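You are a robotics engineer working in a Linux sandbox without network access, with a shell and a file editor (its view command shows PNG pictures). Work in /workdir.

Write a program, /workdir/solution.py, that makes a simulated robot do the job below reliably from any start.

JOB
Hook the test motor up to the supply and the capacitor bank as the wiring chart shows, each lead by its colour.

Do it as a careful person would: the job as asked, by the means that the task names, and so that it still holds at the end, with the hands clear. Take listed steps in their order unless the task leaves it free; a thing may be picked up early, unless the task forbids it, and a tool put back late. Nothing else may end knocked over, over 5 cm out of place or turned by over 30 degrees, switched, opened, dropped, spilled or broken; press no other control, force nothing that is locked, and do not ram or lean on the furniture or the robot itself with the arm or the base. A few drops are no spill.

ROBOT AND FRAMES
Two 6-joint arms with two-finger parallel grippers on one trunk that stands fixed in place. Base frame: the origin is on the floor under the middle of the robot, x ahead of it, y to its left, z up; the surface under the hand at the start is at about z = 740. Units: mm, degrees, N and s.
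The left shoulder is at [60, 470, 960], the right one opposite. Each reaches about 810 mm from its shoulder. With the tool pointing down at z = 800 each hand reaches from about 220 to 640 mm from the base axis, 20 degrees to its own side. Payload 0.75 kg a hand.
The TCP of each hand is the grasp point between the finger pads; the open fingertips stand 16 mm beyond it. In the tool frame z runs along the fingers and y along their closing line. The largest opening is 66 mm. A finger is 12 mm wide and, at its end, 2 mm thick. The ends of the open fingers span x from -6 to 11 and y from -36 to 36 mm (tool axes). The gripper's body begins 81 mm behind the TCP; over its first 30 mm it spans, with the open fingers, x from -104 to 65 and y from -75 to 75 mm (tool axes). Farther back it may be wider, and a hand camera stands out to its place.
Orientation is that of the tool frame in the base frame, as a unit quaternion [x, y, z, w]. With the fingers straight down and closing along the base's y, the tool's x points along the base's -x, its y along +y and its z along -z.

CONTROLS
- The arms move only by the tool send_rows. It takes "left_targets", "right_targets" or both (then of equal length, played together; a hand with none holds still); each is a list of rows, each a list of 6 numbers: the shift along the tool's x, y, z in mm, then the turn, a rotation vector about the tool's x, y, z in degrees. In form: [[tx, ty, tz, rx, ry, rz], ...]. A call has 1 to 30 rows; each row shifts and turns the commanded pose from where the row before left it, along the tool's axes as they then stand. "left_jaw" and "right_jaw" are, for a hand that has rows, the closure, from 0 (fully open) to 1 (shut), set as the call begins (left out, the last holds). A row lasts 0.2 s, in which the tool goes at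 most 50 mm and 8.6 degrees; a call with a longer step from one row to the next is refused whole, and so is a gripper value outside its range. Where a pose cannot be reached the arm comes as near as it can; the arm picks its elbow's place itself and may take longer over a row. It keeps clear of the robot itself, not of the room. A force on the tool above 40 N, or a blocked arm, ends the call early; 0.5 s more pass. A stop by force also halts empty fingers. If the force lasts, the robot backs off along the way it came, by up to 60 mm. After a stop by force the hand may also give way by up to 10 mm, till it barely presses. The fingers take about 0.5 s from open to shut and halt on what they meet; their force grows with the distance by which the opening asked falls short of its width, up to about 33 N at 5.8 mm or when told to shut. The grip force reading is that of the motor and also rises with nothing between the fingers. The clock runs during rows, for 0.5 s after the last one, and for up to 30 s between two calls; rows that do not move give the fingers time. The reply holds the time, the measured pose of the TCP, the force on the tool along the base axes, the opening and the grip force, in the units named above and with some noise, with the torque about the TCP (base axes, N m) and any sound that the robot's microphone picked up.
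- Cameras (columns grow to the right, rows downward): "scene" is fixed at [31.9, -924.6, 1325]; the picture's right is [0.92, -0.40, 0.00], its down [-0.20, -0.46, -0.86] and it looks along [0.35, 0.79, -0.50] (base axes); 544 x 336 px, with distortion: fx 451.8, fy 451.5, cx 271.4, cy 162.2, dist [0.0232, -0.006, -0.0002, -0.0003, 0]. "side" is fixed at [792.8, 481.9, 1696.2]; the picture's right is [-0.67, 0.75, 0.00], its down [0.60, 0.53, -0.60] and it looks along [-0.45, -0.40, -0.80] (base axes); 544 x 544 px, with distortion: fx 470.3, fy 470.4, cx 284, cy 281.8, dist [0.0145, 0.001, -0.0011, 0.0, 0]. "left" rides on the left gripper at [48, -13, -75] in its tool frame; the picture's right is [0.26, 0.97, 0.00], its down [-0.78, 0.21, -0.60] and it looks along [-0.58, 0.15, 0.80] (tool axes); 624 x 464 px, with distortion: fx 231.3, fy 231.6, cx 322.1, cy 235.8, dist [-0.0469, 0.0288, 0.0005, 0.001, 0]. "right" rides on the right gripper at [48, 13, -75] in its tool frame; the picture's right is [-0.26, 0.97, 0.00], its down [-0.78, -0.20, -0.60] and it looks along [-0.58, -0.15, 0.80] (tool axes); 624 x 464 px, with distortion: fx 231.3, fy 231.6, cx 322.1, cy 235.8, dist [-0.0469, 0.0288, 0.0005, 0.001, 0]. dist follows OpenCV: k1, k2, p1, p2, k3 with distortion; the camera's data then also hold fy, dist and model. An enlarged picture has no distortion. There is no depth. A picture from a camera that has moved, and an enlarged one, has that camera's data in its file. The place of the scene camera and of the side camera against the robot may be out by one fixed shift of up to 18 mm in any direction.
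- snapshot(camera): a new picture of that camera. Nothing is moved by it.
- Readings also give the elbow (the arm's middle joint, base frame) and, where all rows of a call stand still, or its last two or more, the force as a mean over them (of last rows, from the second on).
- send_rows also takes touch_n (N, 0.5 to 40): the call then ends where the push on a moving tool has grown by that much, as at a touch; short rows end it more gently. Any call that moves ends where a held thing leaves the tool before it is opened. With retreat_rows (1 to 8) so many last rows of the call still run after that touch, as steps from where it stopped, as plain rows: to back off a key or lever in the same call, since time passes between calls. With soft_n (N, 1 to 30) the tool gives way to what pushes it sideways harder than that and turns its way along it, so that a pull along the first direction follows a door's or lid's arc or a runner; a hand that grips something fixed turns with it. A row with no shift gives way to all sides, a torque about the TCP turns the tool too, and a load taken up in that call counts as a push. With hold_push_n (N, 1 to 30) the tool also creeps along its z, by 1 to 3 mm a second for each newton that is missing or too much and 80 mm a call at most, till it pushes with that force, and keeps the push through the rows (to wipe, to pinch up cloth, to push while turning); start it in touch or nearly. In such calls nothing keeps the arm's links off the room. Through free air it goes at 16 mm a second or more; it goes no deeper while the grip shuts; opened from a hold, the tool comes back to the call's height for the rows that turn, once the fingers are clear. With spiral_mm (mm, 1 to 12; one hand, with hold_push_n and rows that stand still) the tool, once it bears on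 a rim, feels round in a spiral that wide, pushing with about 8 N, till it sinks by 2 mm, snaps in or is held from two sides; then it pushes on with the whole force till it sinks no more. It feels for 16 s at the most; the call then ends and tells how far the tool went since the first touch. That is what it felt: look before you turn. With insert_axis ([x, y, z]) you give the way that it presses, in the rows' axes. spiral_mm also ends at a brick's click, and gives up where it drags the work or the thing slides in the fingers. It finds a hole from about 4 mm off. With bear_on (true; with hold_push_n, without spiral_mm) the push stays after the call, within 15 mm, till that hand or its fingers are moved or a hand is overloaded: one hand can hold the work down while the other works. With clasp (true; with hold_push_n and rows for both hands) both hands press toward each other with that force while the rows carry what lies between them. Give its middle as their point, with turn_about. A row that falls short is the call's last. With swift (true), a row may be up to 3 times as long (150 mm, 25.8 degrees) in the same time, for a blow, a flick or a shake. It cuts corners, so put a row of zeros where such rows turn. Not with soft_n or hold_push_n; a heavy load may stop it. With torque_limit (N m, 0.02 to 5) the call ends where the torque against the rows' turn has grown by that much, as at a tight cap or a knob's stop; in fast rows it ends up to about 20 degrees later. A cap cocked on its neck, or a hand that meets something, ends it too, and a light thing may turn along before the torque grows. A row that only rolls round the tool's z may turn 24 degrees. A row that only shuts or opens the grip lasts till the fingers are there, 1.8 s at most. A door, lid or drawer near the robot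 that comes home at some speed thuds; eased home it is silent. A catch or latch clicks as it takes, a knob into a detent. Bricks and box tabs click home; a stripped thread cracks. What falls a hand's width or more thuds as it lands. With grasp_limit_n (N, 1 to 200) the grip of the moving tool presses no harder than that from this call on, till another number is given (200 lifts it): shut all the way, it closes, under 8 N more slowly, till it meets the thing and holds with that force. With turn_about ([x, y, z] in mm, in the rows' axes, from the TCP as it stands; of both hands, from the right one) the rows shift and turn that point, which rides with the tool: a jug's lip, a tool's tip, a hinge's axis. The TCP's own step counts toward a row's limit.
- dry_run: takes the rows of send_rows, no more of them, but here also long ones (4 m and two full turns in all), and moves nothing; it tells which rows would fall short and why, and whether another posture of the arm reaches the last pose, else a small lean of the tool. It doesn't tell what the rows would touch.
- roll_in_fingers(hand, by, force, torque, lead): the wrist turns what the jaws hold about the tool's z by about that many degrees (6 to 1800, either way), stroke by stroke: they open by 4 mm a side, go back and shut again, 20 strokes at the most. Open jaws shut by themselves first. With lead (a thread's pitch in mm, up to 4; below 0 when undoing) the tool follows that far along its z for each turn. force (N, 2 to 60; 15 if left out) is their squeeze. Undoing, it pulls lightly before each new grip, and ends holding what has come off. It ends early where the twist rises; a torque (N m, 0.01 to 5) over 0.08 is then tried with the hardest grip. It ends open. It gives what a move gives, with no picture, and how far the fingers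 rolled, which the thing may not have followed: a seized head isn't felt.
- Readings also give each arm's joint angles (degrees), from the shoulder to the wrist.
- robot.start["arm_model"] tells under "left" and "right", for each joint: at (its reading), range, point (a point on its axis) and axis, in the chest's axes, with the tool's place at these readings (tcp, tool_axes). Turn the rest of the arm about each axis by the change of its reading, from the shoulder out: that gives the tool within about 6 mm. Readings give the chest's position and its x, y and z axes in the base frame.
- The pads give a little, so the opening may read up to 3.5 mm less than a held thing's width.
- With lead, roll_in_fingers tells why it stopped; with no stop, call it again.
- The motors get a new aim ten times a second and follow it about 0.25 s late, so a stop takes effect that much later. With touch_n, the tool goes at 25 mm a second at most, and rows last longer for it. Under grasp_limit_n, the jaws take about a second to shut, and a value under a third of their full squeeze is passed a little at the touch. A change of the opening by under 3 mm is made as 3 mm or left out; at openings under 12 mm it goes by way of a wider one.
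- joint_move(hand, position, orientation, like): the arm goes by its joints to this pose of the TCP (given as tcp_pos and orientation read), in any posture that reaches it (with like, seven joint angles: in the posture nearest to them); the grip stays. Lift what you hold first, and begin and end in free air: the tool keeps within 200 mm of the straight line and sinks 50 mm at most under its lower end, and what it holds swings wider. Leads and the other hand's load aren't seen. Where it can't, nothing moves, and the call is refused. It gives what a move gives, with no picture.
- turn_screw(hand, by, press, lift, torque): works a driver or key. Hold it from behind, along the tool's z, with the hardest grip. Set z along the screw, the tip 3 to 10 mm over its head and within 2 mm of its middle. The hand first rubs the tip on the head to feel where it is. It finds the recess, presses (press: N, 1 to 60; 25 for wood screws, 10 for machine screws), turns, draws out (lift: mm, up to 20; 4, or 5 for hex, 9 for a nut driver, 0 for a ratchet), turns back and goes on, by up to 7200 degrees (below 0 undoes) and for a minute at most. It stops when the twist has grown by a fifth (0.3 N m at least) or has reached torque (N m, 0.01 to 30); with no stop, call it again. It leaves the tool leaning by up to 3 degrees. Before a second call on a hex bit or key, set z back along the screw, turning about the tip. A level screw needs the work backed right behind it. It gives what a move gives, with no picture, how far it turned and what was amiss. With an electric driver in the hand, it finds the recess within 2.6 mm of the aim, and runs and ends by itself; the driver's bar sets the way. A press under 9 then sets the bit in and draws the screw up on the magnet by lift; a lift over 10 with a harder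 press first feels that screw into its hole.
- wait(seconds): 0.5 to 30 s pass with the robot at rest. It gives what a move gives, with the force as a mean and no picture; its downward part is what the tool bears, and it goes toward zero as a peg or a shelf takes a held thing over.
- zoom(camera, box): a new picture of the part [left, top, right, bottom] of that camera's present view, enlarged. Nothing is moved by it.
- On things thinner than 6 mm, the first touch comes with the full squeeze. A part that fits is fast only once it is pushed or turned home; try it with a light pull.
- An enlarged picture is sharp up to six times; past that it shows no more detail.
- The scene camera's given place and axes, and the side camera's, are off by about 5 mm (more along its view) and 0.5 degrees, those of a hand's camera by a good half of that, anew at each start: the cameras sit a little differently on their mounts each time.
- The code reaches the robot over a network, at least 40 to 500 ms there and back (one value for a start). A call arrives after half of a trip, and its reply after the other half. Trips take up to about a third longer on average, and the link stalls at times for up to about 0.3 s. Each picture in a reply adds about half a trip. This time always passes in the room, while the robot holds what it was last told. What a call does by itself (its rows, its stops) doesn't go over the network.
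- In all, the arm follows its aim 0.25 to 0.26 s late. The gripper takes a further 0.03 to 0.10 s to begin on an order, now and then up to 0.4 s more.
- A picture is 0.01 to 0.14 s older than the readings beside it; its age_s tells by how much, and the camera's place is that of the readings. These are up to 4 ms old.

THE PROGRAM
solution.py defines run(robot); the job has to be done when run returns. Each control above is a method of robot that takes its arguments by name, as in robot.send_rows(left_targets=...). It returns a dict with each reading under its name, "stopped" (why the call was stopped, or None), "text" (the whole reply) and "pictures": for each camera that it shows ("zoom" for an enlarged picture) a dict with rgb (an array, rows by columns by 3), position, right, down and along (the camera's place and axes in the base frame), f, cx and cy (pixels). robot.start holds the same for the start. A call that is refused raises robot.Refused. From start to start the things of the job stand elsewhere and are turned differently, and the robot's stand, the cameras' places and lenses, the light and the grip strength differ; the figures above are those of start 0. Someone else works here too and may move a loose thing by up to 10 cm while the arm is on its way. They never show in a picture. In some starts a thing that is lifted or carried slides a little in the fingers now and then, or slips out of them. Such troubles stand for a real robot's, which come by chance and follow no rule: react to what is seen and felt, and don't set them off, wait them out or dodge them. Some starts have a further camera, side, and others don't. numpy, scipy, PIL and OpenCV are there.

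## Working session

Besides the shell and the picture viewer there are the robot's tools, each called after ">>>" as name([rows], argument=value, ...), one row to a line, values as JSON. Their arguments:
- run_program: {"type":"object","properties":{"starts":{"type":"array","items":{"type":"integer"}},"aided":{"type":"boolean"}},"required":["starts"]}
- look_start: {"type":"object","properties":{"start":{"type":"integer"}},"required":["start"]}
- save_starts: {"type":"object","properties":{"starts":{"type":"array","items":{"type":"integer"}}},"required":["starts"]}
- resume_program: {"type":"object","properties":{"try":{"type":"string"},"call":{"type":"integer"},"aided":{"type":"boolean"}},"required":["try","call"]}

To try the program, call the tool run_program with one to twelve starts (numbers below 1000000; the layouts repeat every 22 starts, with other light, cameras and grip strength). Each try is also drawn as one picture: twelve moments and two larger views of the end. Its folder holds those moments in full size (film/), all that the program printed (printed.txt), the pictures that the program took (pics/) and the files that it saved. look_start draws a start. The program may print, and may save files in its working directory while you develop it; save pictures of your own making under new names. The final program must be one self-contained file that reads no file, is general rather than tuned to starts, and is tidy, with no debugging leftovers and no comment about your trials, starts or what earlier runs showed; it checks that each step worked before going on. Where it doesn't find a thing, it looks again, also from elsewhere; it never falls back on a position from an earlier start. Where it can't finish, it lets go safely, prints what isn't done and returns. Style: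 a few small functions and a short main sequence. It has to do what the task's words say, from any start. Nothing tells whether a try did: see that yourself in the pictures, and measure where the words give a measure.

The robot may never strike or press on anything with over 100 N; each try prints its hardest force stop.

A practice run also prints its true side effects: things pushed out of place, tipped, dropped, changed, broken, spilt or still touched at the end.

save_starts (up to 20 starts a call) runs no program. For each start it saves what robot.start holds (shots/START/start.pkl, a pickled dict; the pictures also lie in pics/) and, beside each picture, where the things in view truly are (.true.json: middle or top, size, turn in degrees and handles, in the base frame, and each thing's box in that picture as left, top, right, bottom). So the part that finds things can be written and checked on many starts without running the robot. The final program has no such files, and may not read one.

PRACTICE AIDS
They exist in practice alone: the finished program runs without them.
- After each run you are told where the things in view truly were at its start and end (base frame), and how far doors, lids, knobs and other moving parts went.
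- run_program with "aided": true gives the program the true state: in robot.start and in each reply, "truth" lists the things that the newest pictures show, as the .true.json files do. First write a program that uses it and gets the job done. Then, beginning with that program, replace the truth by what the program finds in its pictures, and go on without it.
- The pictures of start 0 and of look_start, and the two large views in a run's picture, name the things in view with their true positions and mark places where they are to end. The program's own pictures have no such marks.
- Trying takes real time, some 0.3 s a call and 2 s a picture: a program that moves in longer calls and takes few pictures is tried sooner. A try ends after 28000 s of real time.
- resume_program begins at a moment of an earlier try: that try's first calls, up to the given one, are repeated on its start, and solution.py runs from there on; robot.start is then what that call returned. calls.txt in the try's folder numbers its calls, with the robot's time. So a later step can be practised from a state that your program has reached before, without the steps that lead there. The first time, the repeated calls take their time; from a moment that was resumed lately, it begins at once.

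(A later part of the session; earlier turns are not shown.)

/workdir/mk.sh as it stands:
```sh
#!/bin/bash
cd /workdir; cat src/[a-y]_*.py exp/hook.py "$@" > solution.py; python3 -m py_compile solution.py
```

```bash
cd /workdir && cat src/i_act.py src/j_main.py exp/hook.py
```

```text
def touch_down(arm, pose):
    """Lowers the hand to a pose, and on till the fingertips rest lightly on what is under them."""
    for depth in (1.5, 4, 6):
        goal = arm.toward(shift(-depth * UP) @ pose)
        drive({arm: arm.commands([goal])}, speed=30)
        if arm.pose[2, 3] > pose[2, 3] - depth + 1.5:
            break
    log('  down', untwist(inv(pose) @ arm.pose), (arm.pose - pose)[2, 3], arm.force)
    drive({arm: [arm.joints - SAG + np.sign(goal - arm.joints) * SLACK]}, speed=30)


def close_on(arm, grip):
    """Shuts the fingers; tells whether they have a plug by two of its faces, and nothing else."""
    arm.grip(0)
    log('  gap', arm.gap)
    if not 10.5 < arm.gap < 13.5:
        return False
    arm.held = arm.meant = inv(grip)
    return True


def measure_held(arm, colour):
    """Sees where the plug is between the fingers; tells whether it showed well."""
    if not 10 < arm.gap < 14:
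        raise Setback(f"the plug has slipped, the fingers are {arm.gap} mm apart")
    view = arm.look(place(arm.pose @ arm.held, (0, 0, 4)), 64)
    if colour != "black":
        view.hidden[:] = 0
    edge, meant = plug_edge("bluish" if colour == "blue" else colour), view.hand @ arm.meant
    fits = [fit_shape([view], PLUG, meant, (2.5, 1.5, 4, 1.5, 5, 1.5), edge, (3, 1.5, 0.8, 0.5, 0.3),
                      view.hand @ arm.held @ shift(x, 0, z)) for x, z in product((0, -4, 4), (0, -5, 5))]
    pose, shares = max(fits, key=lambda fit: fit[1] @ (1, 0.6, 0.5))
    log('  held', view.n, untwist(inv(meant) @ pose), shares, arm.gap)
    if shares @ (1, 0.6, 0.5) < 0.7:
        return False
    arm.held = inv(view.hand) @ pose
    return True


def let_go(arm, gap=25):
    """Opens the fingers a little and draws them back along their length."""
    arm.grip(gap)
    arm.move(*(arm.toward(arm.pose @ shift(0, 0, -way)) for way in (20, 45, 70, 95)), speed=80)


def hover(hand, height):
    """A hand's pose raised within the plane between its fingers."""
    way = UP - hand[2, 1] * hand[:3, 1]
    return shift(height * way / way[2]) @ hand


def pick(bench, colour, way):
    """Takes a lying plug, looking again on the way down, and lifts it a little."""
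    arm, plug, grip = way.arm, way.plug, hand_on_plug(*way.grip)
    send_home(bench, bench.other(arm))
    arm.grip(OPENING)
    travel(bench, arm, arm.toward(hover(plug @ grip, 40), way.posture))
    arm.settle(hover(plug @ grip, 40), within=3, tries=1)
    for width, height in ((90, 14), (64, 6)):
        views = [loose_view(bench, arm, plug[:3, 3], width)]
        spots = spot_lying(views, colour, plug[:3, 3], 40, [plug[2, 3] - 6.5])
        spots = [s for s in spots if norm((s[1] - plug)[:3, 3]) < 12 and s[1][:3, 2] @ plug[:3, 2] > 0.7]
        score, middle = (spots[0][0], spots[0][1][:3, 3]) if spots else (0.7, plug[:3, 3])
        seen = measure_lying(views, colour, score, frame(plug[:3, :3], middle), (1.5, 3, 3, 6, 4, 8))
        log('  hover', views[0].n, None if seen is None else untwist(inv(way.plug) @ seen))
        if seen is None:
            raise Setback("the plug is not where it was")
        plug = levelled(seen)
        arm.settle(hover(plug @ grip, height), within=height / 4)
    touch_down(arm, plug @ grip)
    for _ in range(2):
        if close_on(arm, hand_on_plug(way.grip[0])):
            arm.move(arm.displaced(arm.joints, 45 * UP), speed=80)
            arm.firm = way.grip[0] >= 28 and measure_held(arm, colour)
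            return
        arm.grip(OPENING)
        arm.move(arm.displaced(arm.joints, 4.5 * UP), speed=30)
    raise Setback("the fingers did not close on the plug alone")


def roll_over(arm, position, posture):
    """Rolls the hand as it is to be in a posture, with the fingers down so that the cord stays clear of the gripper."""
    arm.move(*straight_path(arm, upright(arm, arm.joints, position)), upright(arm, posture, position), speed=150)
    side_view('rolled')


def lift_clear(bench, arm):
    """Lifts a lead by its plug till it hangs free, circling once so that it sheds any lead that lay on it."""
    top, spot = raised_posture(bench, arm), np.r_[arm.pose[:2, 3] - (50, 0), bench.table + HANG + 65]
    roll_over(arm, spot - 230 * UP, top)
    circle = [arm.displaced(top, spot + point - arm.forward(top)[:3, 3]) for point in [0, *ring(60, 0, 8) * (-1, 1, 1), 0]]
    arm.move(*straight_path(arm, circle[0]), speed=130)
    side_view('lifted')
    arm.move(*circle[1:], arm.displaced(circle[0], 110 * UP), speed=200)
    side_view('circled')


def catch(arm, colour, position):
    """Takes a plug that hangs about at a position, after looking at it from three places."""
    plug, views = hanging(arm, position), []
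    arm.move(arm.toward(plug @ shift(55, 0, -50) @ CATCH), speed=80)
    for width, doubt, offset in ((170, (10, 18, 3), (55, -35 * arm.side, -40)), (110, (12, 4, 4), (32, 0, -32)),
                                 (80, (3, 2, 2), (14, 0, -12))):
        views.append(arm.look(plug[:3, 3], width))
        seen, quality = measure_hanging(views, colour, plug, doubt)
        if quality < 1.1:
            raise Setback("the hanging plug is not in sight")
        plug = hanging(arm, seen[:3, 3])
        arm.move(arm.toward(plug @ shift(offset) @ CATCH), speed=80)
    plug = plug @ turn("z", np.clip(untwist(inv(plug) @ seen)[5], -30, 30) / 2)
    arm.settle(plug @ CATCH, within=1.2, speed=50, tries=3)
    log('  catch', untwist(inv(plug @ CATCH) @ arm.pose), arm.joints)
    if not close_on(arm, CATCH):
        let_go(arm, 36)
        raise Setback("the fingers did not close on the hanging plug")
    arm.firm = True


def change_places(bench, giver, taker):
    """Raises the plug that one hand holds while the other brings its plug down under it and lets it hang."""
    aside = facing_posture(taker, meeting_place(bench, taker, (30, 230, 70)))
    middle = giver.displaced(giver.joints, meeting_place(bench, giver, (0, -80, 30)) - giver.pose[:3, 3])
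    move({giver: straight_path(giver, middle), taker: straight_path(taker, aside)}, 150)
    top, under = raised_posture(bench, giver), facing_posture(taker, meeting_place(bench, giver, 12 * UP))
    roll_over(giver, meeting_place(bench, giver, (20, -60, 240)), top)
    move({giver: straight_path(giver, top), taker: straight_path(taker, under)}, 120)
    side_view('changed')
    let_go(taker, 36)


def hand_over(bench, colour, giver):
    """Raises a lead by the plug that one hand holds, has the other take the lower plug afresh, and comes down again."""
    taker = bench.other(giver)
    if taker.held is not None:
        change_places(bench, giver, taker)
    else:
        if giver.pose[2, 3] < bench.table + HANG:
            lift_clear(bench, giver)
        taker.grip(36)
        travel(bench, taker, facing_posture(taker, meeting_place(bench, giver, (0, -70, 50))))
        giver.move(*straight_path(giver, raised_posture(bench, giver)), speed=150)
    giver.read(giver.robot.wait(seconds=7))
    if giver.gap < 2:
        raise Setback("the lead has slipped out of the fingers")
    catch(taker, colour, (giver.pose @ giver.held)[:3, 3] - HANG * UP)
    aside = giver.postures(shift(meeting_place(bench, giver, (110, 240, 70))) @ hand_pose(180, -45))[0]
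    roll_over(giver, meeting_place(bench, giver, (60, 190, 220)), aside)
    giver.move(*straight_path(giver, aside), speed=150)
    side_view('aside')


def can_plug(bench, arm, socket):
    return arm.firm and plugging_way(bench, arm, socket, arm.held)[0] > -35


def waiting_posture(bench, arm, other_socket):
    """Where a hand keeps its plug while the other works at its socket: aside and behind, with the cord slack."""
    return arm.displaced(arm.joints, place(bench.panel, SOCKETS[other_socket] + (50, 280 * arm.side, 130)) - arm.pose[:3, 3])


def carry_over(bench, arm, socket):
    """Brings a held plug over its socket, so that the slack of its cord falls to the rear; gives its yaw."""
    other = bench.other(arm)
    score, q, yaw = plugging_way(bench, arm, socket, arm.held)
    log('  carry', socket, arm.joints, q, yaw, score)
    if other.held is None:
        hand = arm.forward(q)
        behind = shift(hand[:3, 3] + (45, 0, 110)) @ turn("y", 25) @ frame(hand[:3, :3])
        arm.move(*straight_path(arm, arm.toward(behind, q)), arm.displaced(q, 65 * UP), speed=120)
    else:
        move({arm: straight_path(arm, arm.displaced(q, 100 * UP)),
              other: straight_path(other, waiting_posture(bench, other, socket))}, 150)
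    side_view('carried')
    return yaw


def sight_socket(bench, arm, socket, yaw):
    """A plug's pose in a socket as the hand's camera has it from close by."""
    view = loose_view(bench, arm)
    if arm.held is not None:
        view.hide(PLUG, [view.hand @ arm.held])
    panel, shares = fit_shape([view], SOCKET_RINGS, bench.panel, (2, 2, 2, 0.7, 0.7, 0.7), dark_edge, (2.5, 1.5, 0.7))
    goal = panel @ inv(bench.panel) @ seated(bench, socket, yaw)
    log('  aim', view.n, (goal - seated(bench, socket, yaw))[:3, 3], untwist(inv(bench.panel) @ panel)[3:], (shares > 0.6).sum(), shares[list(SOCKETS).index(socket)])
    return goal


def aim_at(bench, arm, colour, socket, yaw, offset):
    """Brings the pin just over the mouth of its socket, or an offset (mm) toward the camera; gives the plug's pose when home."""
    goal, seen = seated(bench, socket, yaw), False
    for height in (24, 9):
        arm.settle(goal @ shift(0, 0, 14 - height), arm.held @ shift(0, 0, 28), within=height / 5, tries=3)
        seen |= measure_held(arm, colour)
        goal = sight_socket(bench, arm, socket, yaw)
    if not seen:
        arm.firm = False
        raise Setback("the plug does not show between the fingers")
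    arm.settle(goal @ shift(offset, 0, 11), arm.held @ shift(0, 0, 28), within=1.0, speed=30, tries=3)
    return goal


def depth_in(arm, goal):
    """How far the pin is in its socket: 14 mm when the plug is home."""
    return 14 + (inv(goal) @ arm.pose @ arm.held)[2, 3]


def press_home(arm, goal):
    """Feels the pin into the socket and pushes straight down till it snaps in; tells whether it did."""
    arm.heard, point, aim = "", arm.held @ shift(0, 0, 22), arm.pose @ arm.held
    log('  over', untwist(inv(goal @ shift(0, 0, 14)) @ arm.pose @ arm.held @ shift(0, 0, 28)), arm.reply['clock'])
    try:
        send({arm: np.zeros((3, 6))}, hold_push_n=9, spiral_mm=8, insert_axis=(-arm.pose[2, :3]).tolist())
    except Setback:
        pass
    log('  felt', untwist(inv(goal @ shift(0, 0, 14)) @ arm.pose @ arm.held @ shift(0, 0, 28)), arm.force, arm.reply['clock'], arm.heard)
    if depth_in(arm, goal) < 4:
        return False
    for force in (14, 20, 25, 29, 32, 34, 35.5, 36.5):
        if "snap" in arm.heard:
            break
        arm.bear(-force * UP, aim, point)
        log('  press', force, untwist(inv(goal @ shift(0, 0, 14)) @ arm.pose @ arm.held @ shift(0, 0, 28)), arm.force, arm.heard)
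    for force in (8, 2, 0):
        arm.bear(-force * UP, aim, point)
    log('  unload', untwist(inv(goal @ shift(0, 0, 14)) @ arm.pose @ arm.held @ shift(0, 0, 28)), arm.force)
    return "snap" in arm.heard


def plug_in(bench, arm, colour, socket):
    """Seats the plug that an arm holds, and takes the hand away."""
    yaw = carry_over(bench, arm, socket)
    for offset in (-1.4, -3.6, 0.8, -1.4):  # the picture tells least about the pin's distance from the camera
        if press_home(arm, aim_at(bench, arm, colour, socket, yaw, offset)):
            bench.filled[socket] = yaw
            log(' seated', socket)
            let_go(arm)
            side_view('released')
            send_home(bench, arm)
            return
        arm.move(arm.displaced(arm.joints, 25 * UP), speed=40)
    arm.firm = False
    raise Setback("the plug does not go in")


def unplug(bench, arm, socket):
    """Draws a plug out of its socket again."""
    del bench.filled[socket]
    _, q, yaw = plugging_way(bench, arm, socket, inv(CATCH))
    bench.filled[socket] = yaw
    arm.grip(26)
    travel(bench, arm, arm.toward(arm.forward(q) @ shift(0, 0, -60), q))
    plug = sight_socket(bench, arm, socket, yaw)
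    for way in (22, 0):
        arm.settle(plug @ CATCH @ shift(0, 0, -way), within=1.5, speed=50, tries=3)
    arm.grip(0)
    arm.held = arm.meant = inv(CATCH)
    aim = arm.pose @ arm.held
    for force in (8, 14, 18, 21, 24, 27, 30, 33, 36):
        if depth_in(arm, plug) > 0:
            arm.bear(force * UP, aim, arm.held)
            log('  pull', force, depth_in(arm, plug), arm.force, arm.gap, arm.heard)
    if depth_in(arm, plug) > 0 or arm.gap < 10:
        let_go(arm)
        raise Setback("the plug does not come out")
    del bench.filled[socket]
    arm.move(arm.displaced(arm.joints, 60 * UP), speed=80)
    arm.firm = arm.gap < 13.5


CHART = {"red": ("230 V", "U1"), "blue": ("N", "U2"), "white": ("TEMP", "TH"), "black": ("COM", "Z1"),
         "green": ("EARTH", "PE"), "yellow": ("20 uF", "Z2")}


def recover(bench):
    """After a setback: backs low hands off, and notes which hand has lost its plug."""
    for arm in bench.arms.values():
        try:
            if arm.pose[2, 3] < bench.table + 150:
                arm.move(arm.displaced(arm.joints, 30 * UP), speed=60)
        except Setback as setback:
            log(' setback in recovery', setback)
        arm.read(arm.robot.wait(seconds=0.5))
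        if arm.gap < 2:
            arm.grip(OPENING)


def advance(bench, colour, setbacks):
    """Takes the next step toward having both plugs of a lead in their sockets."""
    sockets = share_out(bench, CHART[colour])
    waiting = [arm for arm, socket in sockets.items() if socket not in bench.filled]
    holding = [arm for arm in waiting if arm.held is not None]
    ready = [arm for arm in holding if can_plug(bench, arm, sockets[arm])]
    if ready == waiting:
        plug_in(bench, ready[0], colour, sockets[ready[0]])
    elif len(waiting) == 1:
        other = bench.other(waiting[0])
        for arm in holding:
            arm.move(*straight_path(arm, waiting_posture(bench, arm, sockets[other])), speed=120)
        if not holding:
            send_home(bench, waiting[0])
        unplug(bench, other, sockets[other])
    elif holding:
        hand_over(bench, colour, (ready or sorted(holding, key=lambda arm: arm.pose[2, 3]))[0])
    else:
        side = np.sign(SOCKETS[CHART[colour][0]][1])
        way = find_lead(bench, colour, bench.last_seen.get(colour, place(bench.panel, (110, 330 * side, -BOX_HEIGHT))), 3 * setbacks)
        log(' plan', way.score, way.arm.name, way.grip, way.posture)
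        bench.last_seen[colour] = way.plug[:3, 3]
        pick(bench, colour, way)


def connect(bench, colour):
    """Gets both plugs of a lead into their sockets, or gives up after some setbacks."""
    setbacks = 0
    for _ in range(24):
        if all(socket in bench.filled for socket in CHART[colour]) or setbacks >= GIVE_UP:
            break
        checkpoint(colour)
        try:
            advance(bench, colour, setbacks)
        except Setback as setback:
            log(' setback', setback)
            overview('setback')
            setbacks += 1
            recover(bench)
    overview(colour)
    for arm in bench.arms.values():
        if arm.held is not None:
            put_down(bench, arm)


def put_down(bench, arm):
    """Lays a held plug on the bench at the arm's own side."""
    spot = place(bench.panel, (-60, 330 * arm.side, 0))
    down = upright(arm, arm.joints, np.r_[spot[:2], bench.table + 30])
    try:
        arm.move(*straight_path(arm, arm.displaced(down, 130 * UP)), down, speed=100)
    finally:
        let_go(arm, 40)


GIVE_UP = 4


def run(robot):
    bench = Bench({name: Arm(robot, name) for name in ("left", "right")})
    try:
        get_bearings(bench)
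        log(untwist(bench.panel), *[a.errors for a in bench.arms.values()])
        order = wiring_order(bench, CHART)
        log(order)
        for colour in order:
            connect(bench, colour)
        for arm in bench.arms.values():
            send_home(bench, arm)
    except Setback as setback:
        print("Stopped:", setback)
    for colour, sockets in CHART.items():
        for socket in sockets:
            if socket not in bench.filled:
                print(f"Not done: the {colour} lead is not plugged into {socket}.")

# ---- dev hooks
import pickle,sys,os,time
np.set_printoptions(precision=1,suppress=True,linewidth=200)
_log=open('log.txt','w',buffering=1); _views=[]; _state={'calls':0,'bench':None,'robot':None}
def log(*a): print(*[round(float(x),2) if isinstance(x,(float,np.floating)) else x for x in a],file=_log)
_look=Arm.look
def _look2(self,*a,**k):
    v=_look(self,*a,**k); os.makedirs('views',exist_ok=True); v.n=len(_views); b=_state['bench']; f=sys._getframe(1)
    pic=dict(v.picture); pic['rgb']=cv2.imencode('.png',pic['rgb'])[1]
    pickle.dump(dict(pic=pic,camera=v.camera,hand=v.hand,gap=v.gap,tint=v.tint,arm=self.name,q=self.joints,cmd=self.command,mount=self.mount,clock=self.reply['clock'],args=a,
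        panel=b and b.panel,filled=b and dict(b.filled),caller=f.f_code.co_name,loc={k:x for k,x in f.f_locals.items() if isinstance(x,(str,np.ndarray,int,float))}),open('views/%03d.pkl'%v.n,'wb')); _views.append(1)
    return v
Arm.look=_look2
class _Count:
    def __init__(s,r): s.r=r; s.start=r.start; s.Refused=r.Refused
    def __getattr__(s,n):
        f=getattr(s.r,n)
        def g(**k):
            _state['calls']+=1; r=f(**k)
            if r.get('stopped'): log('  !! stopped',n,r['stopped'].split('):')[-1][:60],sys._getframe(3).f_code.co_name)
            for l in r.get('text','').splitlines():
                if not l.startswith(('left','right','chest','clock','scene','side','zoom','force stops','stopped','heard')) and 'stops so far' not in l and l.strip() and n not in('snapshot','zoom'): log('  ..',l[:200])
            return r
        return g
_ainit=Arm.__init__
def _ainit2(self,robot,name):
    if _state['robot'] is None: _state['robot']=_Count(robot)
    _ainit(self,_state['robot'],name)
Arm.__init__=_ainit2
_binit=Bench.__init__
def _binit2(self,*a): _binit(self,*a); _state['bench']=self
Bench.__init__=_binit2
def checkpoint(tag):
    b=_state['bench']; r=_state['robot'].wait(seconds=0.5); log('CHECKPOINT',tag,'call',_state['calls'],'clock',r['clock'],'view',len(_views))
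    pickle.dump((_state['calls'],{k:v for k,v in b.__dict__.items() if k!='arms'},{n:{k:v for k,v in a.__dict__.items() if k!='robot'} for n,a in b.arms.items()}),open('cp_%d.pkl'%_state['calls'],'wb'))
def restore(robot,path):
    _state['calls'],B,A=pickle.load(open(path,'rb')); _state['robot']=_Count(robot); arms={}
    for n,d in A.items(): a=arms[n]=Arm.__new__(Arm); a.__dict__.update(d); a.robot=_state['robot']
    b=Bench(arms); b.__dict__.update(B); return b
def overview(tag=''):
    r=_state['robot']; b=_state['bench']; cam='side' if 'side' in r.start.get('pictures',{}) else 'scene'
    p=r.start['pictures'].get(cam)
    if p is None: return
    v=View(p); c=v.project(place(b.panel,(0,0,0))); h=v.pixels_per_mm(b.panel[:3,3])*330
    im=r.zoom(camera=cam,box=[int(max(c[0]-h,0)),int(max(c[1]-h*.85,0)),int(min(c[0]+h,v.size[0])),int(min(c[1]+h*.75,v.size[1]))])['pictures']['zoom']['rgb']
    os.makedirs('over',exist_ok=True); cv2.imwrite('over/%04d_%s.jpg'%(_state['calls'],tag.replace(' ','')),im[...,::-1])
def side_view(tag):
    r=_state['robot']; cam='side' if 'side' in r.start.get('pictures',{}) or 'side' in _state.get('cams',()) else 'scene'
    os.makedirs('over',exist_ok=True); im=r.snapshot(camera=cam)['pictures'][cam]['rgb']; cv2.imwrite('over/%04d_%s.jpg'%(_state['calls'],tag),im[...,::-1])
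```

```bash
cd /workdir && cat mock.py dev.py t32.py brief.sh ov.py
```

```text
"""kinematic stand-in: python3 mock.py [start]; runs solution.py in /tmp/mock"""
import pickle,runpy,os,sys,numpy as np
from scipy.spatial.transform import Rotation
st=sys.argv[1] if len(sys.argv)>1 else '0'
os.makedirs('/tmp/mock',exist_ok=True); os.chdir('/tmp/mock')
S=runpy.run_path('/workdir/solution.py')
class Rb:
    class Refused(Exception): pass
    def __init__(s):
        s.start=pickle.load(open(f'/workdir/shots/{st}/start.pkl','rb')); s.arms={n:S['Arm'].__new__(S['Arm']) for n in('left','right')}; [S['_ainit'](a,s,n) for n,a in s.arms.items()]; s.r={k:v for k,v in s.start.items() if k!='pictures'}; s.n=0
    def rep(s):
        s.n+=1
        for n,a in s.arms.items():
            q=a.command+S['SAG']; T=a.chain(q); a.joints=q
            s.r.update({n+'_tcp_pos':T[:3,3].tolist(),n+'_orientation':Rotation.from_matrix(T[:3,:3]).as_quat().tolist(),n+'_joint angles':np.insert(q,2,0).tolist(),n+'_finger_gap':a.gap,n+'_mean force':[0,0,0]})
        return dict(s.r,stopped=None,text="")
    def send_rows(s,**k):
        for n,a in s.arms.items():
            if n+'_jaw' in k: a.gap=max(66*(1-k[n+'_jaw']),11.9)
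            R=k.get(n+'_targets',[]); assert len(R)<=30
            for r in R:
                assert np.linalg.norm(r[:3])<=50 and np.linalg.norm(r[3:])<=8.6,r
                a.command=a.toward(a.chain(a.command)@S['twist'](r),a.command)
        return s.rep()
    def wait(s,seconds): return s.rep()
    def joint_move(s,hand,position,orientation,like):
        s.arms[hand].command=np.delete(like,2); return s.rep()
    def snapshot(s,camera):
        p=dict(s.start['pictures'][camera])
        if camera in s.arms:
            c=s.arms[camera].pose@s.arms[camera].mount; p.update(position=c[:3,3],right=c[:3,0],down=c[:3,1],along=c[:3,2])
        return dict(pictures={camera:p})
    def zoom(s,camera,box): return dict(pictures={'zoom':s.snapshot(camera)['pictures'][camera]})
    def wait(s,seconds): return s.rep()
G=S['run'].__globals__; U2=pickle.load(open('/workdir/U2.pkl','rb')); PL=pickle.load(open('/workdir/plugs.pkl','rb'))[int(st)%22]
def gb(b):
    b.panel=G['shift'](*U2[int(st)%22][:2],788)
    for a in b.arms.values(): a.tint=np.zeros(3); a.swing(G['home'](a))
G['get_bearings']=gb
G['spot_lying']=lambda v,c,m,r,f:[(1.4,p) for k,p in PL if k==c and np.abs(p[:2,3]-m[:2]).max()<r]
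G['measure_lying']=lambda v,c,s,g,*a:g
G['overview']=G['side_view']=lambda t='':None
G['fit_shape']=lambda v,parts,g,*a,**k:(g,np.ones(len(parts)))
G['measure_hanging']=lambda v,c,g,d:(g,2.0)
G['depth_in']=lambda a,g:8 if 'pull' not in a.heard else -1
_b=G['Arm'].bear
def bear(s,f,*a): r=_b(s,f*0.02,*a); s.heard='snap'+' pull'*int(f[2]>0); return r
G['Arm'].bear=bear
r=Rb(); S['run'](r); print('mock done',r.n)
import glob,pickle,json,time,sys
exec(''.join(open(f).read() for f in sorted(glob.glob('/workdir/src/[a-y]_*.py'))))
from mont import mont
log=print
np.set_printoptions(precision=2,suppress=True,linewidth=200)
def draw(view,parts,pose,im=None,col=(255,0,255)):
    im=view.picture['rgb'][...,::-1].copy() if im is None else im
    for part in parts:
        h=cv2.convexHull((view.project(place(pose,part))*16).clip(-1e6,1e6).astype(np.int32)); cv2.polylines(im,[h],True,col,1,cv2.LINE_AA,4)
    return im
def crop(view,im,point,mm=40,out=260):
    u=view.project(np.array(point)); s=out/(2*mm*view.pixels_per_mm(np.array(point)))
    return cv2.warpAffine(im,np.array([[s,0,out/2-s*u[0]],[0,s,out/2-s*u[1]]]),(out,out))
def loadv(run,n):
    d=pickle.load(open(f'/workdir/runs/{run}/views/{n:03d}.pkl','rb')); d['pic']['rgb']=d['pic']['rgb'] if d['pic']['rgb'].ndim==3 else cv2.imdecode(d['pic']['rgb'],1); v=View(d['pic'],d['camera'],d['hand'],d['gap'],d['tint']); v.d=d; v.n=n; return v
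def rpics(run,pat='*'): return [cv2.imread(f) for f in sorted(glob.glob(f'/workdir/runs/{run}/pics/{pat}.png')) if '/000_' not in f]
from dev import *
import re
L=[]
for s in (22,27,30):
    seen=set()
    for l in open(f'runs/016_start{s}/log.txt'):
        m=re.match(r'    lying (\w+) \[([\d, ]+)\] \[(.*?)\] (\S+) tilt (\S+) score (\S+)',l)
        if not m: continue
        c,ns=m[1],tuple(map(int,m[2].split(',')))
        if ns in seen or float(m[6])<1.15 and c not in('black','white'): continue
        seen.add(ns); L.append((s,c,ns,lying(list(map(float,m[3].split())),float(m[4])),float(m[6])))
log=lambda *a:None
ims=[]; cnt={}
for s,c,ns,p,sc in L:
    cnt[s,c]=cnt.get((s,c),0)+1
    if cnt[s,c]>(7 if c in('black','white') else 2): continue
    vs=[loadv(f'016_start{s}',n) for n in ns]
    out=[]
    for cc in {c,'black','white'}:
        sp=spot_lying(vs,cc,p[:3,3],25,[p[2,3]-6.5]); r=measure_lying(vs,cc,*sp[0]) if sp else None
        if r is not None: out.append(cc)
    im=crop(vs[-1],vs[-1].picture['rgb'][...,::-1].copy(),p[:3,3],36,124)
    cv2.putText(im,f'{c[:3]}>'+','.join(o[:3] for o in out),(1,11),0,.42,(255,0,255),1); cv2.putText(im,'%.1f'%filled_with(vs,'dark',p,BOOT*(.7,.7,1)),(1,120),0,.42,(255,0,255),1); ims.append(im)
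cv2.imwrite('v/a.png',mont(ims,10))
#!/bin/bash
grep -v "^  over\|^  enter\|^  press\|^  unload\|^  aim\|^  down\|^  sight\|^    lying\|^  \.\.\|^  carry\|^  held\|^    hanging\|^  felt\|^  gap\|^  pull\|^  hover [0-9]* \[" /workdir/runs/${1/_/_start}/log.txt | sed 's/array//g; s/  */ /g; s/\[ /[/g; s/\. /  /g; s/\.,/,/g; s/\.\]/]/g; s/CHECKPOINT/CP/; s/(the readings.*//; s/the force on the tool passed its limit/force/' | cut -c1-150
import cv2,glob,sys
from mont import mont
ims=[]; w=420; cols=3
for a in sys.argv[1:]:
    if a.startswith('w='): w=int(a[2:]); continue
    if a.startswith('cols='): cols=int(a[5:]); continue
    if '_' in a: r=a.replace('_','_start'); continue
    fs=sorted(glob.glob(f'runs/{r}/over/*'))
    f=fs[-1] if a=='end' else min(fs,key=lambda f:abs(int(f.split('/')[-1][:4])-int(a)))
    ims.append((f,r))
out=[]
for f,r in ims:
    im=cv2.resize(cv2.imread(f),(w,int(w*.8)),interpolation=cv2.INTER_AREA); cv2.putText(im,r[9:]+':'+f.split('/')[-1][:-4],(3,14),0,.5,(0,255,255),1); out.append(im)
cv2.imwrite('v/a.png',mont(out,cols))
```

```bash
cd /workdir && ./mk.sh && for l in 0 4 6; do echo "== $l"; timeout 250 python3 mock.py $l 2>&1 | tail -8; grep -v "^  over\|^  enter\|^  press\|^  unload\|^  aim\|^  down\|^  sight\|^    lying\|^  \.\.\|^  held\|^    hanging\|^  felt\|^  gap\|^  pull\|^  hover\|CHECK\|plugs" /tmp/mock/log.txt | cut -c1-170 | head -40; done
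```

```text
== 0
Not done: the yellow lead is not plugged into 20 uF.
Not done: the yellow lead is not plugged into Z2.
mock done 481
[337.5 -36.5 788.    0.    0.    0. ] [0. 0. 0. 0. 0. 0. 0. 0. 0. 0. 0. 0.] [0. 0. 0. 0. 0. 0. 0. 0. 0. 0. 0. 0.]
['red', 'black', 'blue', 'white', 'green', 'yellow']
 plan 0.0 left (35, 0, 0) [  32.6   23.8  141.  -140.5   22.   -16.8]
  catch [ 0.1  0.1  0.   0.   0.  -0. ] [ 67.3  17.3 108.1  68.9  18.5 -82.9]
  carry U1 [ 67.3  17.3 108.1  68.9  18.5 -82.9] [ 76.1  45.6  83.2 -62.6  56.9 115.4] 0 0.0
 seated U1
  carry 230 V [ 47.5   3.4 125.  -51.7  48.3  86.4] [ 73.1  29.9 118.8 -83.1  52.1 141. ] 0 0.0
 seated 230 V
 plan -0.09 right (35, 0, 0) [ 10.7  37.6 105.6 -72.   17.9 -82.9]
  catch [ 0.1 -0.1  0.  -0.   0.   0. ] [ 67.3  16.8 108.9  69.6  18.4 -83.7]
  carry Z1 [ 67.3  16.8 108.9  69.6  18.4 -83.7] [ 77.   53.3  67.3 -60.4  54.2 102.3] -10 -0.62
 seated Z1
  carry COM [ 38.6  -1.5 130.9 -51.7  48.4  86.5] [ 71.5  27.  125.6 -87.5  51.1 145.8] 0 0.0
 seated COM
 plan 0.0 left (35, 0, 0) [  10.7   21.3  150.6 -135.9   28.8   -9.8]
  catch [ 0.1  0.1  0.   0.   0.  -0. ] [ 67.4  17.2 108.6  69.7  18.2 -83.7]
  carry U2 [ 67.4  17.2 108.6  69.7  18.2 -83.7] [ 74.8  39.8  95.4 -67.2  53.3 122. ] 0 -2.68
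 seated U2
  carry N [ 51.7   6.9 120.5 -51.7  48.3  86.4] [ 74.9  34.2 109.1 -77.8  54.  134.5] 0 0.0
 seated N
 plan -5.39 right (35, 0, -12) [ 22.   35.  112.2 -91.3  16.6 -85.4]
  catch [ 0.1 -0.1  0.  -0.   0.   0. ] [ 67.4  17.  108.5  69.2  18.4 -83.2]
  carry TH [ 55.9 -21.1 137.3 -51.7  48.1  86.5] [  60.3   31.5  118.1  161.2   25.4 -168.5] 70 -20.76
 seated TH
  carry TEMP [ 22.2 -13.8 145.8  69.1  18.9 -83.2] [  46.3   18.6  139.4  143.    30.8 -162.9] -70 -7.27
 seated TEMP
 plan -8.67 left (35, 0, -26) [ 30.4  33.5 120.1 131.6  20.4  69.8]
  catch [ 0.1  0.1  0.   0.   0.  -0. ] [ 67.3  17.2 108.1  68.6  18.5 -82.6]
  carry PE [ 67.3  17.2 108.1  68.6  18.5 -82.6] [  57.2   27.   123.5  152.9   22.  -163. ] 70 -16.45
 seated PE
  carry EARTH [ 57.    1.9 126.9 -51.6  48.2  86.4] [ 74.3  58.1  58.3 -37.4 104.9 138.4] 60 -19.01
 seated EARTH
 setback no plug is in sight and within reach
 setback no plug is in sight and within reach
 setback no plug is in sight and within reach
 setback no plug is in sight and within reach
== 4
mock done 476
[512.7 -57.8 788.    0.    0.    0. ] [0. 0. 0. 0. 0. 0. 0. 0. 0. 0. 0. 0.] [0. 0. 0. 0. 0. 0. 0. 0. 0. 0. 0. 0.]
['red', 'black', 'blue', 'yellow', 'white', 'green']
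 plan 0.0 left (35, 0, 0) [  19.    55.    67.9  -28.2   27.  -136.2]
  catch [ 0.1  0.1  0.   0.   0.  -0. ] [ 47.7  32.6  82.1  56.   38.5 -79.6]
  carry U1 [ 47.7  32.6  82.1  56.   38.5 -79.6] [ 57.2  54.5  64.8 -60.9  47.4  95.5] 0 0.0
 seated U1
  carry 230 V [ 30.   23.1  96.9 -43.6  32.1  62.1] [ 52.5  41.6  92.9 -84.8  40.7 119.9] 0 0.0
 seated 230 V
 plan -0.52 right (35, 0, 0) [  1.6  48.7  81.3  26.2  17.5 143.8]
  catch [ 0.1 -0.1  0.  -0.   0.   0. ] [ 47.6  32.5  82.3  56.1  38.4 -79.8]
  carry Z1 [ 47.6  32.5  82.3  56.1  38.4 -79.8] [52.  60.8 51.8 -5.  17.5  6. ] -50 -9.79
 seated Z1
  carry COM [ 18.4  18.3 103.8 -43.7  32.2  62.2] [  46.    34.7  107.9 -100.    36.8  133.2] 0 0.0
 seated COM
 plan -2.67 left (35, -8, 0) [ -1.6  42.8  94.   54.9  19.6 102.7]
  catch [ 0.1  0.1  0.   0.   0.  -0. ] [ 47.7  32.6  82.3  56.2  38.4 -79.8]
  carry U2 [ 47.7  32.6  82.3  56.2  38.4 -79.8] [ 54.6  48.1  77.9 -67.5  42.5 102.8] 0 -2.68
 seated U2
  carry N [ 33.9  25.6  93.2 -43.6  32.1  62.1] [ 55.4  46.5  82.5 -77.3  43.8 112.4] 0 0.0
 seated N
 plan -27.3 right (15, 0, 12) [  20.6   52.5   66.7   -8.    42.7 -118.7]
  catch [ 0.1 -0.1  0.  -0.   0.   0. ] [ 47.7  32.6  81.9  55.9  38.5 -79.5]
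  catch [ 0.1  0.1  0.   0.  -0.  -0. ] [ 48.4  32.9  80.2  54.2  38.9 -76.9]
  carry Z2 [ 31.1   2.9 112.2 -43.7  32.   62.2] [ 58.1  56.5  60.7 -44.9  19.8  55. ] -40 -3.95
 seated Z2
  carry 20 uF [ -1.8  13.7 111.   54.2  39.3 -76.9] [ 48.8  30.7 112.5 -91.9  35.2 128.6] 0 0.0
 seated 20 uF
 plan -8.67 right (35, 0, 26) [ 10.8  32.9 121.7 145.   19.3  61.7]
  catch [ 0.1 -0.1  0.  -0.   0.   0. ] [ 47.7  32.8  81.9  56.   38.4 -79.6]
  carry TH [ 31.3   2.9 112.3 -43.7  32.   62.2] [ 62.2  51.   75.  -71.7  49.8 110.4] 0 0.0
 seated TH
  carry TEMP [ 12.   17.5 105.   56.   38.7 -79.6] [ 55.1  37.8  97.4 -77.3  40.1 116.3] 0 0.0
 seated TEMP
 plan -21.16 left (0, 0, 0) [  26.9   56.3   57.3    0.    66.4 -127.1]
  catch [ 0.1  0.1  0.   0.   0.  -0. ] [ 47.7  32.7  81.8  55.9  38.5 -79.4]
  catch [ 0.1 -0.1  0.  -0.  -0.   0. ] [ 48.4  32.9  80.1  54.2  38.9 -76.9]
  carry PE [ 31.1   2.9 112.3 -43.7  32.   62.2] [ 58.5  44.7  85.2 -70.1  44.  109.6] 0 -2.68
 seated PE
  carry EARTH [ 16.7  20.3 100.5  54.2  39.2 -76.9] [ 59.5  46.6  79.2 -63.1  53.6 109.2] 10 -0.62
 seated EARTH
== 6
Not done: the yellow lead is not plugged into 20 uF.
Not done: the yellow lead is not plugged into Z2.
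mock done 491
[455.   99.2 788.    0.    0.    0. ] [0. 0. 0. 0. 0. 0. 0. 0. 0. 0. 0. 0.] [0. 0. 0. 0. 0. 0. 0. 0. 0. 0. 0. 0.]
['red', 'blue', 'black', 'white', 'green', 'yellow']
 plan -4.09 left (35, 0, 12) [  8.3  34.1 114.2 -92.9  17.9 -81.7]
  catch [ 0.1  0.1  0.   0.   0.  -0. ] [ 53.2  26.2  93.4  60.9  31.7 -82.5]
  carry U1 [ 53.2  26.2  93.4  60.9  31.7 -82.5] [ 59.1  61.2  51.  -21.4  19.5  26.2] 50 -10.19
 seated U1
  carry 230 V [ 17.1   8.6 116.1 -47.9  34.6  70.6] [  42.9   24.7  131.2 -119.2   39.7  154.1] 0 0.0
 seated 230 V
 plan -4.0 left (35, 0, 12) [  -6.3   45.    89.5  -52.4   18.1 -129.5]
  catch [ 0.1  0.1  0.   0.   0.  -0. ] [ 53.1  26.1  93.7  61.   31.7 -82.7]
  carry U2 [ 53.1  26.1  93.7  61.   31.7 -82.7] [ 59.7  54.4  64.9 -51.2  19.3  62.6] 40 -2.93
 seated U2
  carry N [ 22.3   9.6 114.8 -48.   34.6  70.6] [  48.2   27.4  124.5 -109.1   40.3  147.1] 0 0.0
 seated N
 plan 0.0 right (35, 0, 0) [  22.2   51.4   75.5  -24.9   20.9 -144.1]
  catch [ 0.1 -0.1  0.  -0.   0.   0. ] [ 53.2  26.2  93.1  60.5  31.9 -82.1]
  carry Z1 [ 53.2  26.2  93.1  60.5  31.9 -82.1] [ 61.7  47.3  79.6 -63.1  54.6 111.5] 10 -0.62
 seated Z1
  carry COM [ 38.8  17.6 103.7 -48.3  34.7  70.7] [ 63.6  47.5  80.4 -72.7  50.2 113.2] 0 0.0
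 seated COM
 plan 0.0 right (35, 0, 0) [ 39.3  33.6 115.  -83.9  20.4 -64.6]
  catch [ 0.1 -0.1  0.  -0.   0.   0. ] [ 53.2  26.5  92.8  60.4  31.8 -81.9]
  carry TH [ 37.   -4.4 122.3 -48.3  34.6  70.8] [ 66.   57.2  61.9 -68.4  22.8  82.4] 40 -4.74
 seated TH
  carry TEMP [ -6.5   2.2 127.5  60.4  32.3 -81.9] [  46.5   20.4  135.3 -111.2   36.6  149.9] 0 0.0
 seated TEMP
 plan -22.43 left (0, 0, 0) [  14.7   44.1   82.2    0.    53.8 -136.3]
  catch [ 0.1  0.1  0.   0.   0.  -0. ] [ 53.2  26.4  93.   60.5  31.8 -82. ]
  catch [ 0.1 -0.1  0.  -0.   0.   0. ] [ 53.8  26.7  91.1  58.2  32.2 -79. ]
  carry PE [ 36.8  -5.5 122.3 -48.4  34.6  70.8] [ 66.1  53.4  67.  -61.9  30.8  83.3] 30 -1.88
 seated PE
  carry EARTH [ -0.3   3.3 125.6  58.2  32.6 -79. ] [ 54.4  25.8 123.1 -86.   43.8 137.8] 10 -0.62
 seated EARTH
 setback no plug is in sight and within reach
 setback no plug is in sight and within reach
 setback no plug is in sight and within reach
 setback no plug is in sight and within reach
```

```bash
cd /workdir && timeout 500 python3 t32.py
```

```text
    lying red [20, 22] [397.73 366.2  746.61] -12.889099134365532 tilt 0.13672023662206093 score 1.3938053 [0.88 0.05 0.81] 0.99974906 0.0
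    lying red [21, 23] [397.66 366.24 746.2 ] -13.03038054214915 tilt -0.5096091934724222 score 1.3930562 [0.85 0.33 0.83] 0.99975616 0.0
    lying blue [65, 68] [415.9  367.28 750.16] 89.66793715179874 tilt -5.77690867854535 score 1.3901175 [0.72 0.53 0.61] 0.99806035 0.0
    lying blue [70] [366.27 364.45 745.03] 89.28760831437319 tilt -1.6916416455913068 score 1.3795376 [1.   0.3  0.88] 0.9998347 0.0
    lying black [92, 95] [559.64  82.07 748.25] 89.27289580289397 tilt -2.5767233256953923 score 0.8414016 [0.   0.13 0.  ] 0.7706645 0.0
    lying white [92, 95] [553.01  79.85 750.38] 89.36878354755125 tilt -1.1667503696991066 score 1.1717621 [0.09 0.09 0.29] 0.88731277 0.0
    lying black [94, 97] [553.78  81.71 749.42] -77.75708238417303 tilt -7.916551264944282 score 0.9347884 [0.2 0.  0. ] 0.74823546 0.0
    lying white [94, 97] [554.75  73.17 744.04] -82.70261150990176 tilt 10.66649969391193 score 1.1765583 [0.22 0.   0.1 ] 0.85238564 0.0
    lying black [99, 102] [548.1   84.9  818.47] -84.54555244696954 tilt 5.394600999952708 score 1.008616 [0.16 0.05 0.07] 0.70691305 0.45719984
    lying white [99, 102] [565.32  77.98 821.27] -69.00734875491113 tilt 0.4515627806973279 score 1.134147 [0.06 0.21 0.19] 0.985579 0.0
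    lying black [100, 103] [554.34  88.47 747.65] 99.63619083822286 tilt 2.345434477953569 score 0.8606435 [0.16 0.09 0.  ] 0.69187737 0.0
    lying white [100, 103] [554.02  88.17 750.01] 95.9393519508002 tilt 1.5465098988839747 score 1.1526694 [0.24 0.13 0.  ] 0.85843015 0.0
    lying white [101, 104] [560.6   35.2  750.88] -76.32658442766447 tilt 12.68469334015106 score 1.105038 [0.1  0.   0.33] 0.86276364 0.0
    lying white [106, 109] [ 541.24 -335.41  751.67] 9.568564447409551 tilt -2.1091849885466893 score 1.3656415 [0.96 0.23 0.81] 0.98799527 0.0001015038
    lying black [108, 111] [ 590.   -167.51  790.11] -24.09712983038558 tilt -0.9438360542174908 score 1.0137217 [0.08 0.02 0.21] 0.89182866 0.15999511
    lying white [108, 111] [ 577.25 -189.45  788.29] -77.58032213306859 tilt -5.645526004398976 score 1.1280137 [0.23 0.   0.  ] 0.964751 0.0
    lying black [172, 174] [ 353.79 -113.87  779.51] -170.27733703262115 tilt 7.020979485112435 score 1.035468 [0.36 0.84 0.3 ] 0.8148718 0.81059736
    lying white [172, 174] [ 365.8  -100.23  784.82] -9.97725172027328 tilt -6.400567242879396 score 1.3079499 [0.23 0.38 0.17] 0.95924705 0.0
    lying black [176, 181] [435.31 -58.12 766.25] 93.72615756367105 tilt 7.6643739966605695 score 1.1170228 [0.38 0.   0.22] 0.92481625 0.7825631
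    lying black [178, 183] [430.78 -70.36 787.31] 126.82650102879329 tilt 7.9618414529243084 score 1.1097771 [0.31 0.   0.35] 0.9440445 0.98051894
    lying black [179, 184] [ 432.91 -131.78  789.31] 175.8625523753305 tilt -1.17001112069732 score 0.9222083 [0.18 0.2  0.36] 0.8878039 0.96488523
    lying black [198, 204] [ 483.96 -177.35  750.88] -68.80677291195938 tilt 4.207253927177369 score 1.3492663 [0.53 0.48 0.6 ] 0.9329713 0.9885497
    lying black [201, 206] [618.91 -76.44 746.34] 17.639041343324564 tilt -1.8738477916604899 score 1.0350823 [0.04 0.05 0.03] 0.99805087 0.76630795
    lying white [201, 206] [587.53 -89.93 747.04] 83.9376176918436 tilt 0.35868013287208883 score 1.0715771 [0.14 0.   0.38] 0.8091252 0.0
    lying black [202, 207] [615.14 -60.53 758.43] -99.30731956432318 tilt 2.35126402652102 score 1.0869817 [0.08 0.08 0.28] 0.989851 0.996594
    lying green [247, 248] [445.46 183.38 743.9 ] -18.600840666851507 tilt -5.227612594536924 score 1.3920722 [0.78 0.15 0.76] 0.9997455 0.0
    lying green [249] [457.5  225.31 744.9 ] -20.86734225027376 tilt -0.9875040677040653 score 1.3941041 [1.   0.34 0.83] 0.99983877 0.0
    lying yellow [369, 370] [390.04  71.01 803.22] 53.02046622139611 tilt 2.2135908733233673 score 1.2150751 [0.19 0.25 0.27] 0.8628693 0.0
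    lying white [369, 370] [369.3   87.8  804.72] 85.84524569632629 tilt 2.44057421217235 score 0.9327695 [0.17 0.56 0.21] 0.72094464 0.0
    lying yellow [392, 395] [ 462.15 -155.77  749.1 ] -46.752452482052156 tilt -9.559360787693082 score 1.3827586 [0.93 0.44 0.44] 0.9997679 0.0
    lying red [18, 20] [637.84 284.37 747.48] -26.599398263361163 tilt -0.6810124077055584 score 1.3964256 [0.91 0.09 0.81] 0.99973947 0.0
    lying red [22] [617.33 243.64 747.36] -26.96506446975658 tilt -1.299382176780015 score 1.3971838 [1.   0.18 0.83] 0.99984556 0.0
    lying blue [138, 140] [527.82 435.29 744.8 ] -10.063289723145447 tilt -3.3610948471659507 score 1.3926919 [0.93 0.19 0.85] 0.99971545 0.0
    lying blue [139, 141] [502.82 361.26 746.1 ] -20.00188477963855 tilt 0.5358684640215507 score 1.2607912 [0.52 0.51 0.53] 0.97459066 0.065504864
    lying black [165, 168] [731.14  59.93 747.  ] 101.66688223597814 tilt -0.11314587414882275 score 0.9373077 [0.06 0.17 0.  ] 0.8263326 0.055388976
    lying white [165, 168] [720.49  59.47 749.41] 76.84644275830046 tilt -5.711471715705123 score 1.0891407 [0.   0.36 0.14] 0.5283488 0.09376539
    lying black [167, 170] [725.63  74.09 763.51] -78.03801664103356 tilt -5.455842733332855 score 0.9234306 [0.   0.   0.13] 0.8696099 0.37695035
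    lying white [167, 170] [709.4   80.1  764.09] -94.60294307610711 tilt -2.5780383564832245 score 0.9486453 [0.   0.35 0.17] 0.49679467 0.076985136
    lying white [172, 177] [419.95 110.12 816.59] -144.88621523098132 tilt 5.568688778667253 score 1.1347343 [0.53 0.23 0.25] 0.8561122 0.009040939
    lying white [173, 178] [419.34 109.54 816.75] -144.04292871128777 tilt 5.642677031329103 score 1.1515913 [0.53 0.23 0.21] 0.85064125 0.025582423
    lying black [174, 179] [734.85 -24.57 749.86] -95.58452099501399 tilt 2.7648582898348018 score 1.0168463 [0.   0.17 0.  ] 0.852378 0.8857002
    lying white [174, 179] [712.91 -20.36 748.75] -99.58090460578921 tilt 1.109974573074363 score 1.0778105 [0.01 0.36 0.12] 0.5883715 0.0053540636
    lying black [175, 180] [743.6  31.5 749.5] -96.0 tilt 3.508354649267438e-15 score 1.0355902 [0. 0. 0.] 0.88315177 0.9324392
    lying white [175, 180] [721.99  53.46 748.63] 77.83404801252105 tilt -9.659416584644887 score 1.0915427 [0.   0.39 0.17] 0.5847859 0.008408358
    lying white [176, 181] [422.95 129.56 796.71] -170.0148947875127 tilt 1.8670615329162794 score 1.0671641 [0.19 0.37 0.07] 0.9485745 0.003011268
    lying red [18, 21] [634.34 445.06 745.93] 28.95388443515005 tilt -1.0165590266113644 score 1.3975855 [0.85 0.09 0.78] 0.9997405 0.0
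    lying red [24] [633.99 446.24 746.45] 28.56542678447645 tilt -1.3330875284484849 score 1.3968724 [0.99 0.18 0.83] 0.99984837 0.0
    lying blue [58, 60] [590.55 544.33 747.7 ] 22.493583567864196 tilt 0.8933872044641604 score 1.3925357 [0.67 0.46 0.76] 0.991452 0.0
    lying blue [62] [571.1  585.28 746.92] 22.29356297624001 tilt -0.9963932595805252 score 1.3936263 [1.   0.5  0.88] 0.99984235 0.0
    lying black [100, 102] [697.9 193.7 778.6] 90.0 tilt 3.508354649267438e-15 score 1.0691402 [0. 0. 0.] 0.95454293 0.92727315
    lying white [100, 102] [676.65 190.68 773.17] 93.8508417922652 tilt -13.740289245012308 score 1.2581551 [0.   0.43 0.15] 0.7088077 0.008640574
    lying black [101, 103] [667.11 311.3  771.  ] 159.870010052938 tilt -1.9572661344570492 score 0.9238184 [0.01 0.   0.04] 0.72979915 0.97076344
    lying white [101, 103] [661.08 334.46 769.26] 88.7173299982855 tilt -6.861851703726004 score 1.2274698 [0.17 0.12 0.29] 0.9782089 0.0
    lying black [105, 111] [708.3 114.2 762.9] -108.00000000000001 tilt 3.508354649267438e-15 score 1.0484817 [0. 0. 0.] 0.927737 0.8666048
    lying white [105, 111] [696.94 124.39 758.84] -93.00966958317443 tilt 4.00782267712773 score 1.2941678 [0.09 0.26 0.  ] 0.9355813 0.0
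    lying black [106, 112] [670.01 303.91 774.81] 155.66549103263287 tilt -1.2447754096167534 score 0.92814827 [0.03 0.   0.09] 0.79877913 0.98804295
    lying white [106, 112] [662.19 327.15 773.63] 95.30667731588181 tilt -3.248138380502298 score 1.2293351 [0.14 0.   0.11] 0.94445765 0.0
    lying white [107, 113] [446.17 275.33 789.83] 178.53867239774377 tilt -2.7009972225497254 score 1.2405069 [0.14 0.07 0.09] 0.9767292 0.0
    lying black [108, 114] [693.04 293.64 749.52] -84.74101987776058 tilt 10.060747916049534 score 0.9568962 [0.07 0.06 0.  ] 0.91025674 0.02968942
    lying white [108, 114] [673.84 313.72 747.92] 88.85856253014799 tilt -6.361037983146937 score 1.2771657 [0.18 0.   0.22] 0.9881561 0.0
    lying black [109, 115] [706.24 190.   758.44] 94.31077517097621 tilt -9.078642876119039 score 1.0252194 [0.16 0.   0.  ] 0.87972134 0.86725205
    lying white [109, 115] [690.93 164.07 758.66] -79.44616883321639 tilt 12.721343176400385 score 1.2399211 [0.12 0.   0.35] 0.94212776 0.0
    lying black [233, 235] [ 476.47 -396.8   753.28] -34.485083475305935 tilt -3.794607266175098 score 1.3158535 [0.8  0.26 0.8 ] 0.78015625 0.95872164
    lying black [234, 236] [ 484.91 -394.1   772.13] -31.0812241211056 tilt 4.037062009391198 score 1.0805098 [0.41 0.07 0.43] 0.6498223 0.9326124
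    lying black [237] [ 475.  -397.6  746.9] -30.181832349906976 tilt -2.493574036409101 score 1.333612 [0.62 0.43 0.79] 0.995478 0.984837
    lying black [238] [ 474.86 -398.1   747.21] -32.68059340695149 tilt -0.7137443046276367 score 1.3606775 [0.97 0.56 0.79] 0.99968195 0.9838323
    lying black [240, 246] [ 473.88 -397.75  751.77] -32.243282598077656 tilt -2.9716217859309126 score 1.31325 [0.66 0.23 0.56] 0.9705373 0.9375721
    lying black [244, 248] [ 230.45 -192.04  747.58] -98.44562935818682 tilt -4.725875171255227 score 1.0828532 [0.34 0.69 0.23] 0.9750342 0.99768114
    lying black [253, 254] [ 225.79 -204.11  769.7 ] 159.2307923632153 tilt -3.751912731580293 score 1.0043522 [0.2  0.   0.25] 0.90352285 0.94647366
    lying green [270, 271] [497.88 413.58 743.89] 26.606223103389453 tilt -4.085002741600916 score 1.3935603 [0.81 0.16 0.59] 0.99974036 0.0
    lying green [273, 274] [517.92 374.47 743.06] 29.58958432850363 tilt -6.0429792403939615 score 1.3952279 [0.78 0.27 0.72] 0.9997337 0.0
    lying yellow [308, 314] [ 674.85 -177.46  752.17] -178.71386938257154 tilt -1.43291739368312 score 1.2801467 [0.48 0.91 0.11] 0.9535179 0.00019785958
    lying yellow [337, 343] [ 683.63 -176.61  749.98] 2.0016049303514065 tilt -0.8653604682189077 score 1.3663733 [0.96 0.53 0.56] 0.99900043 0.0
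```

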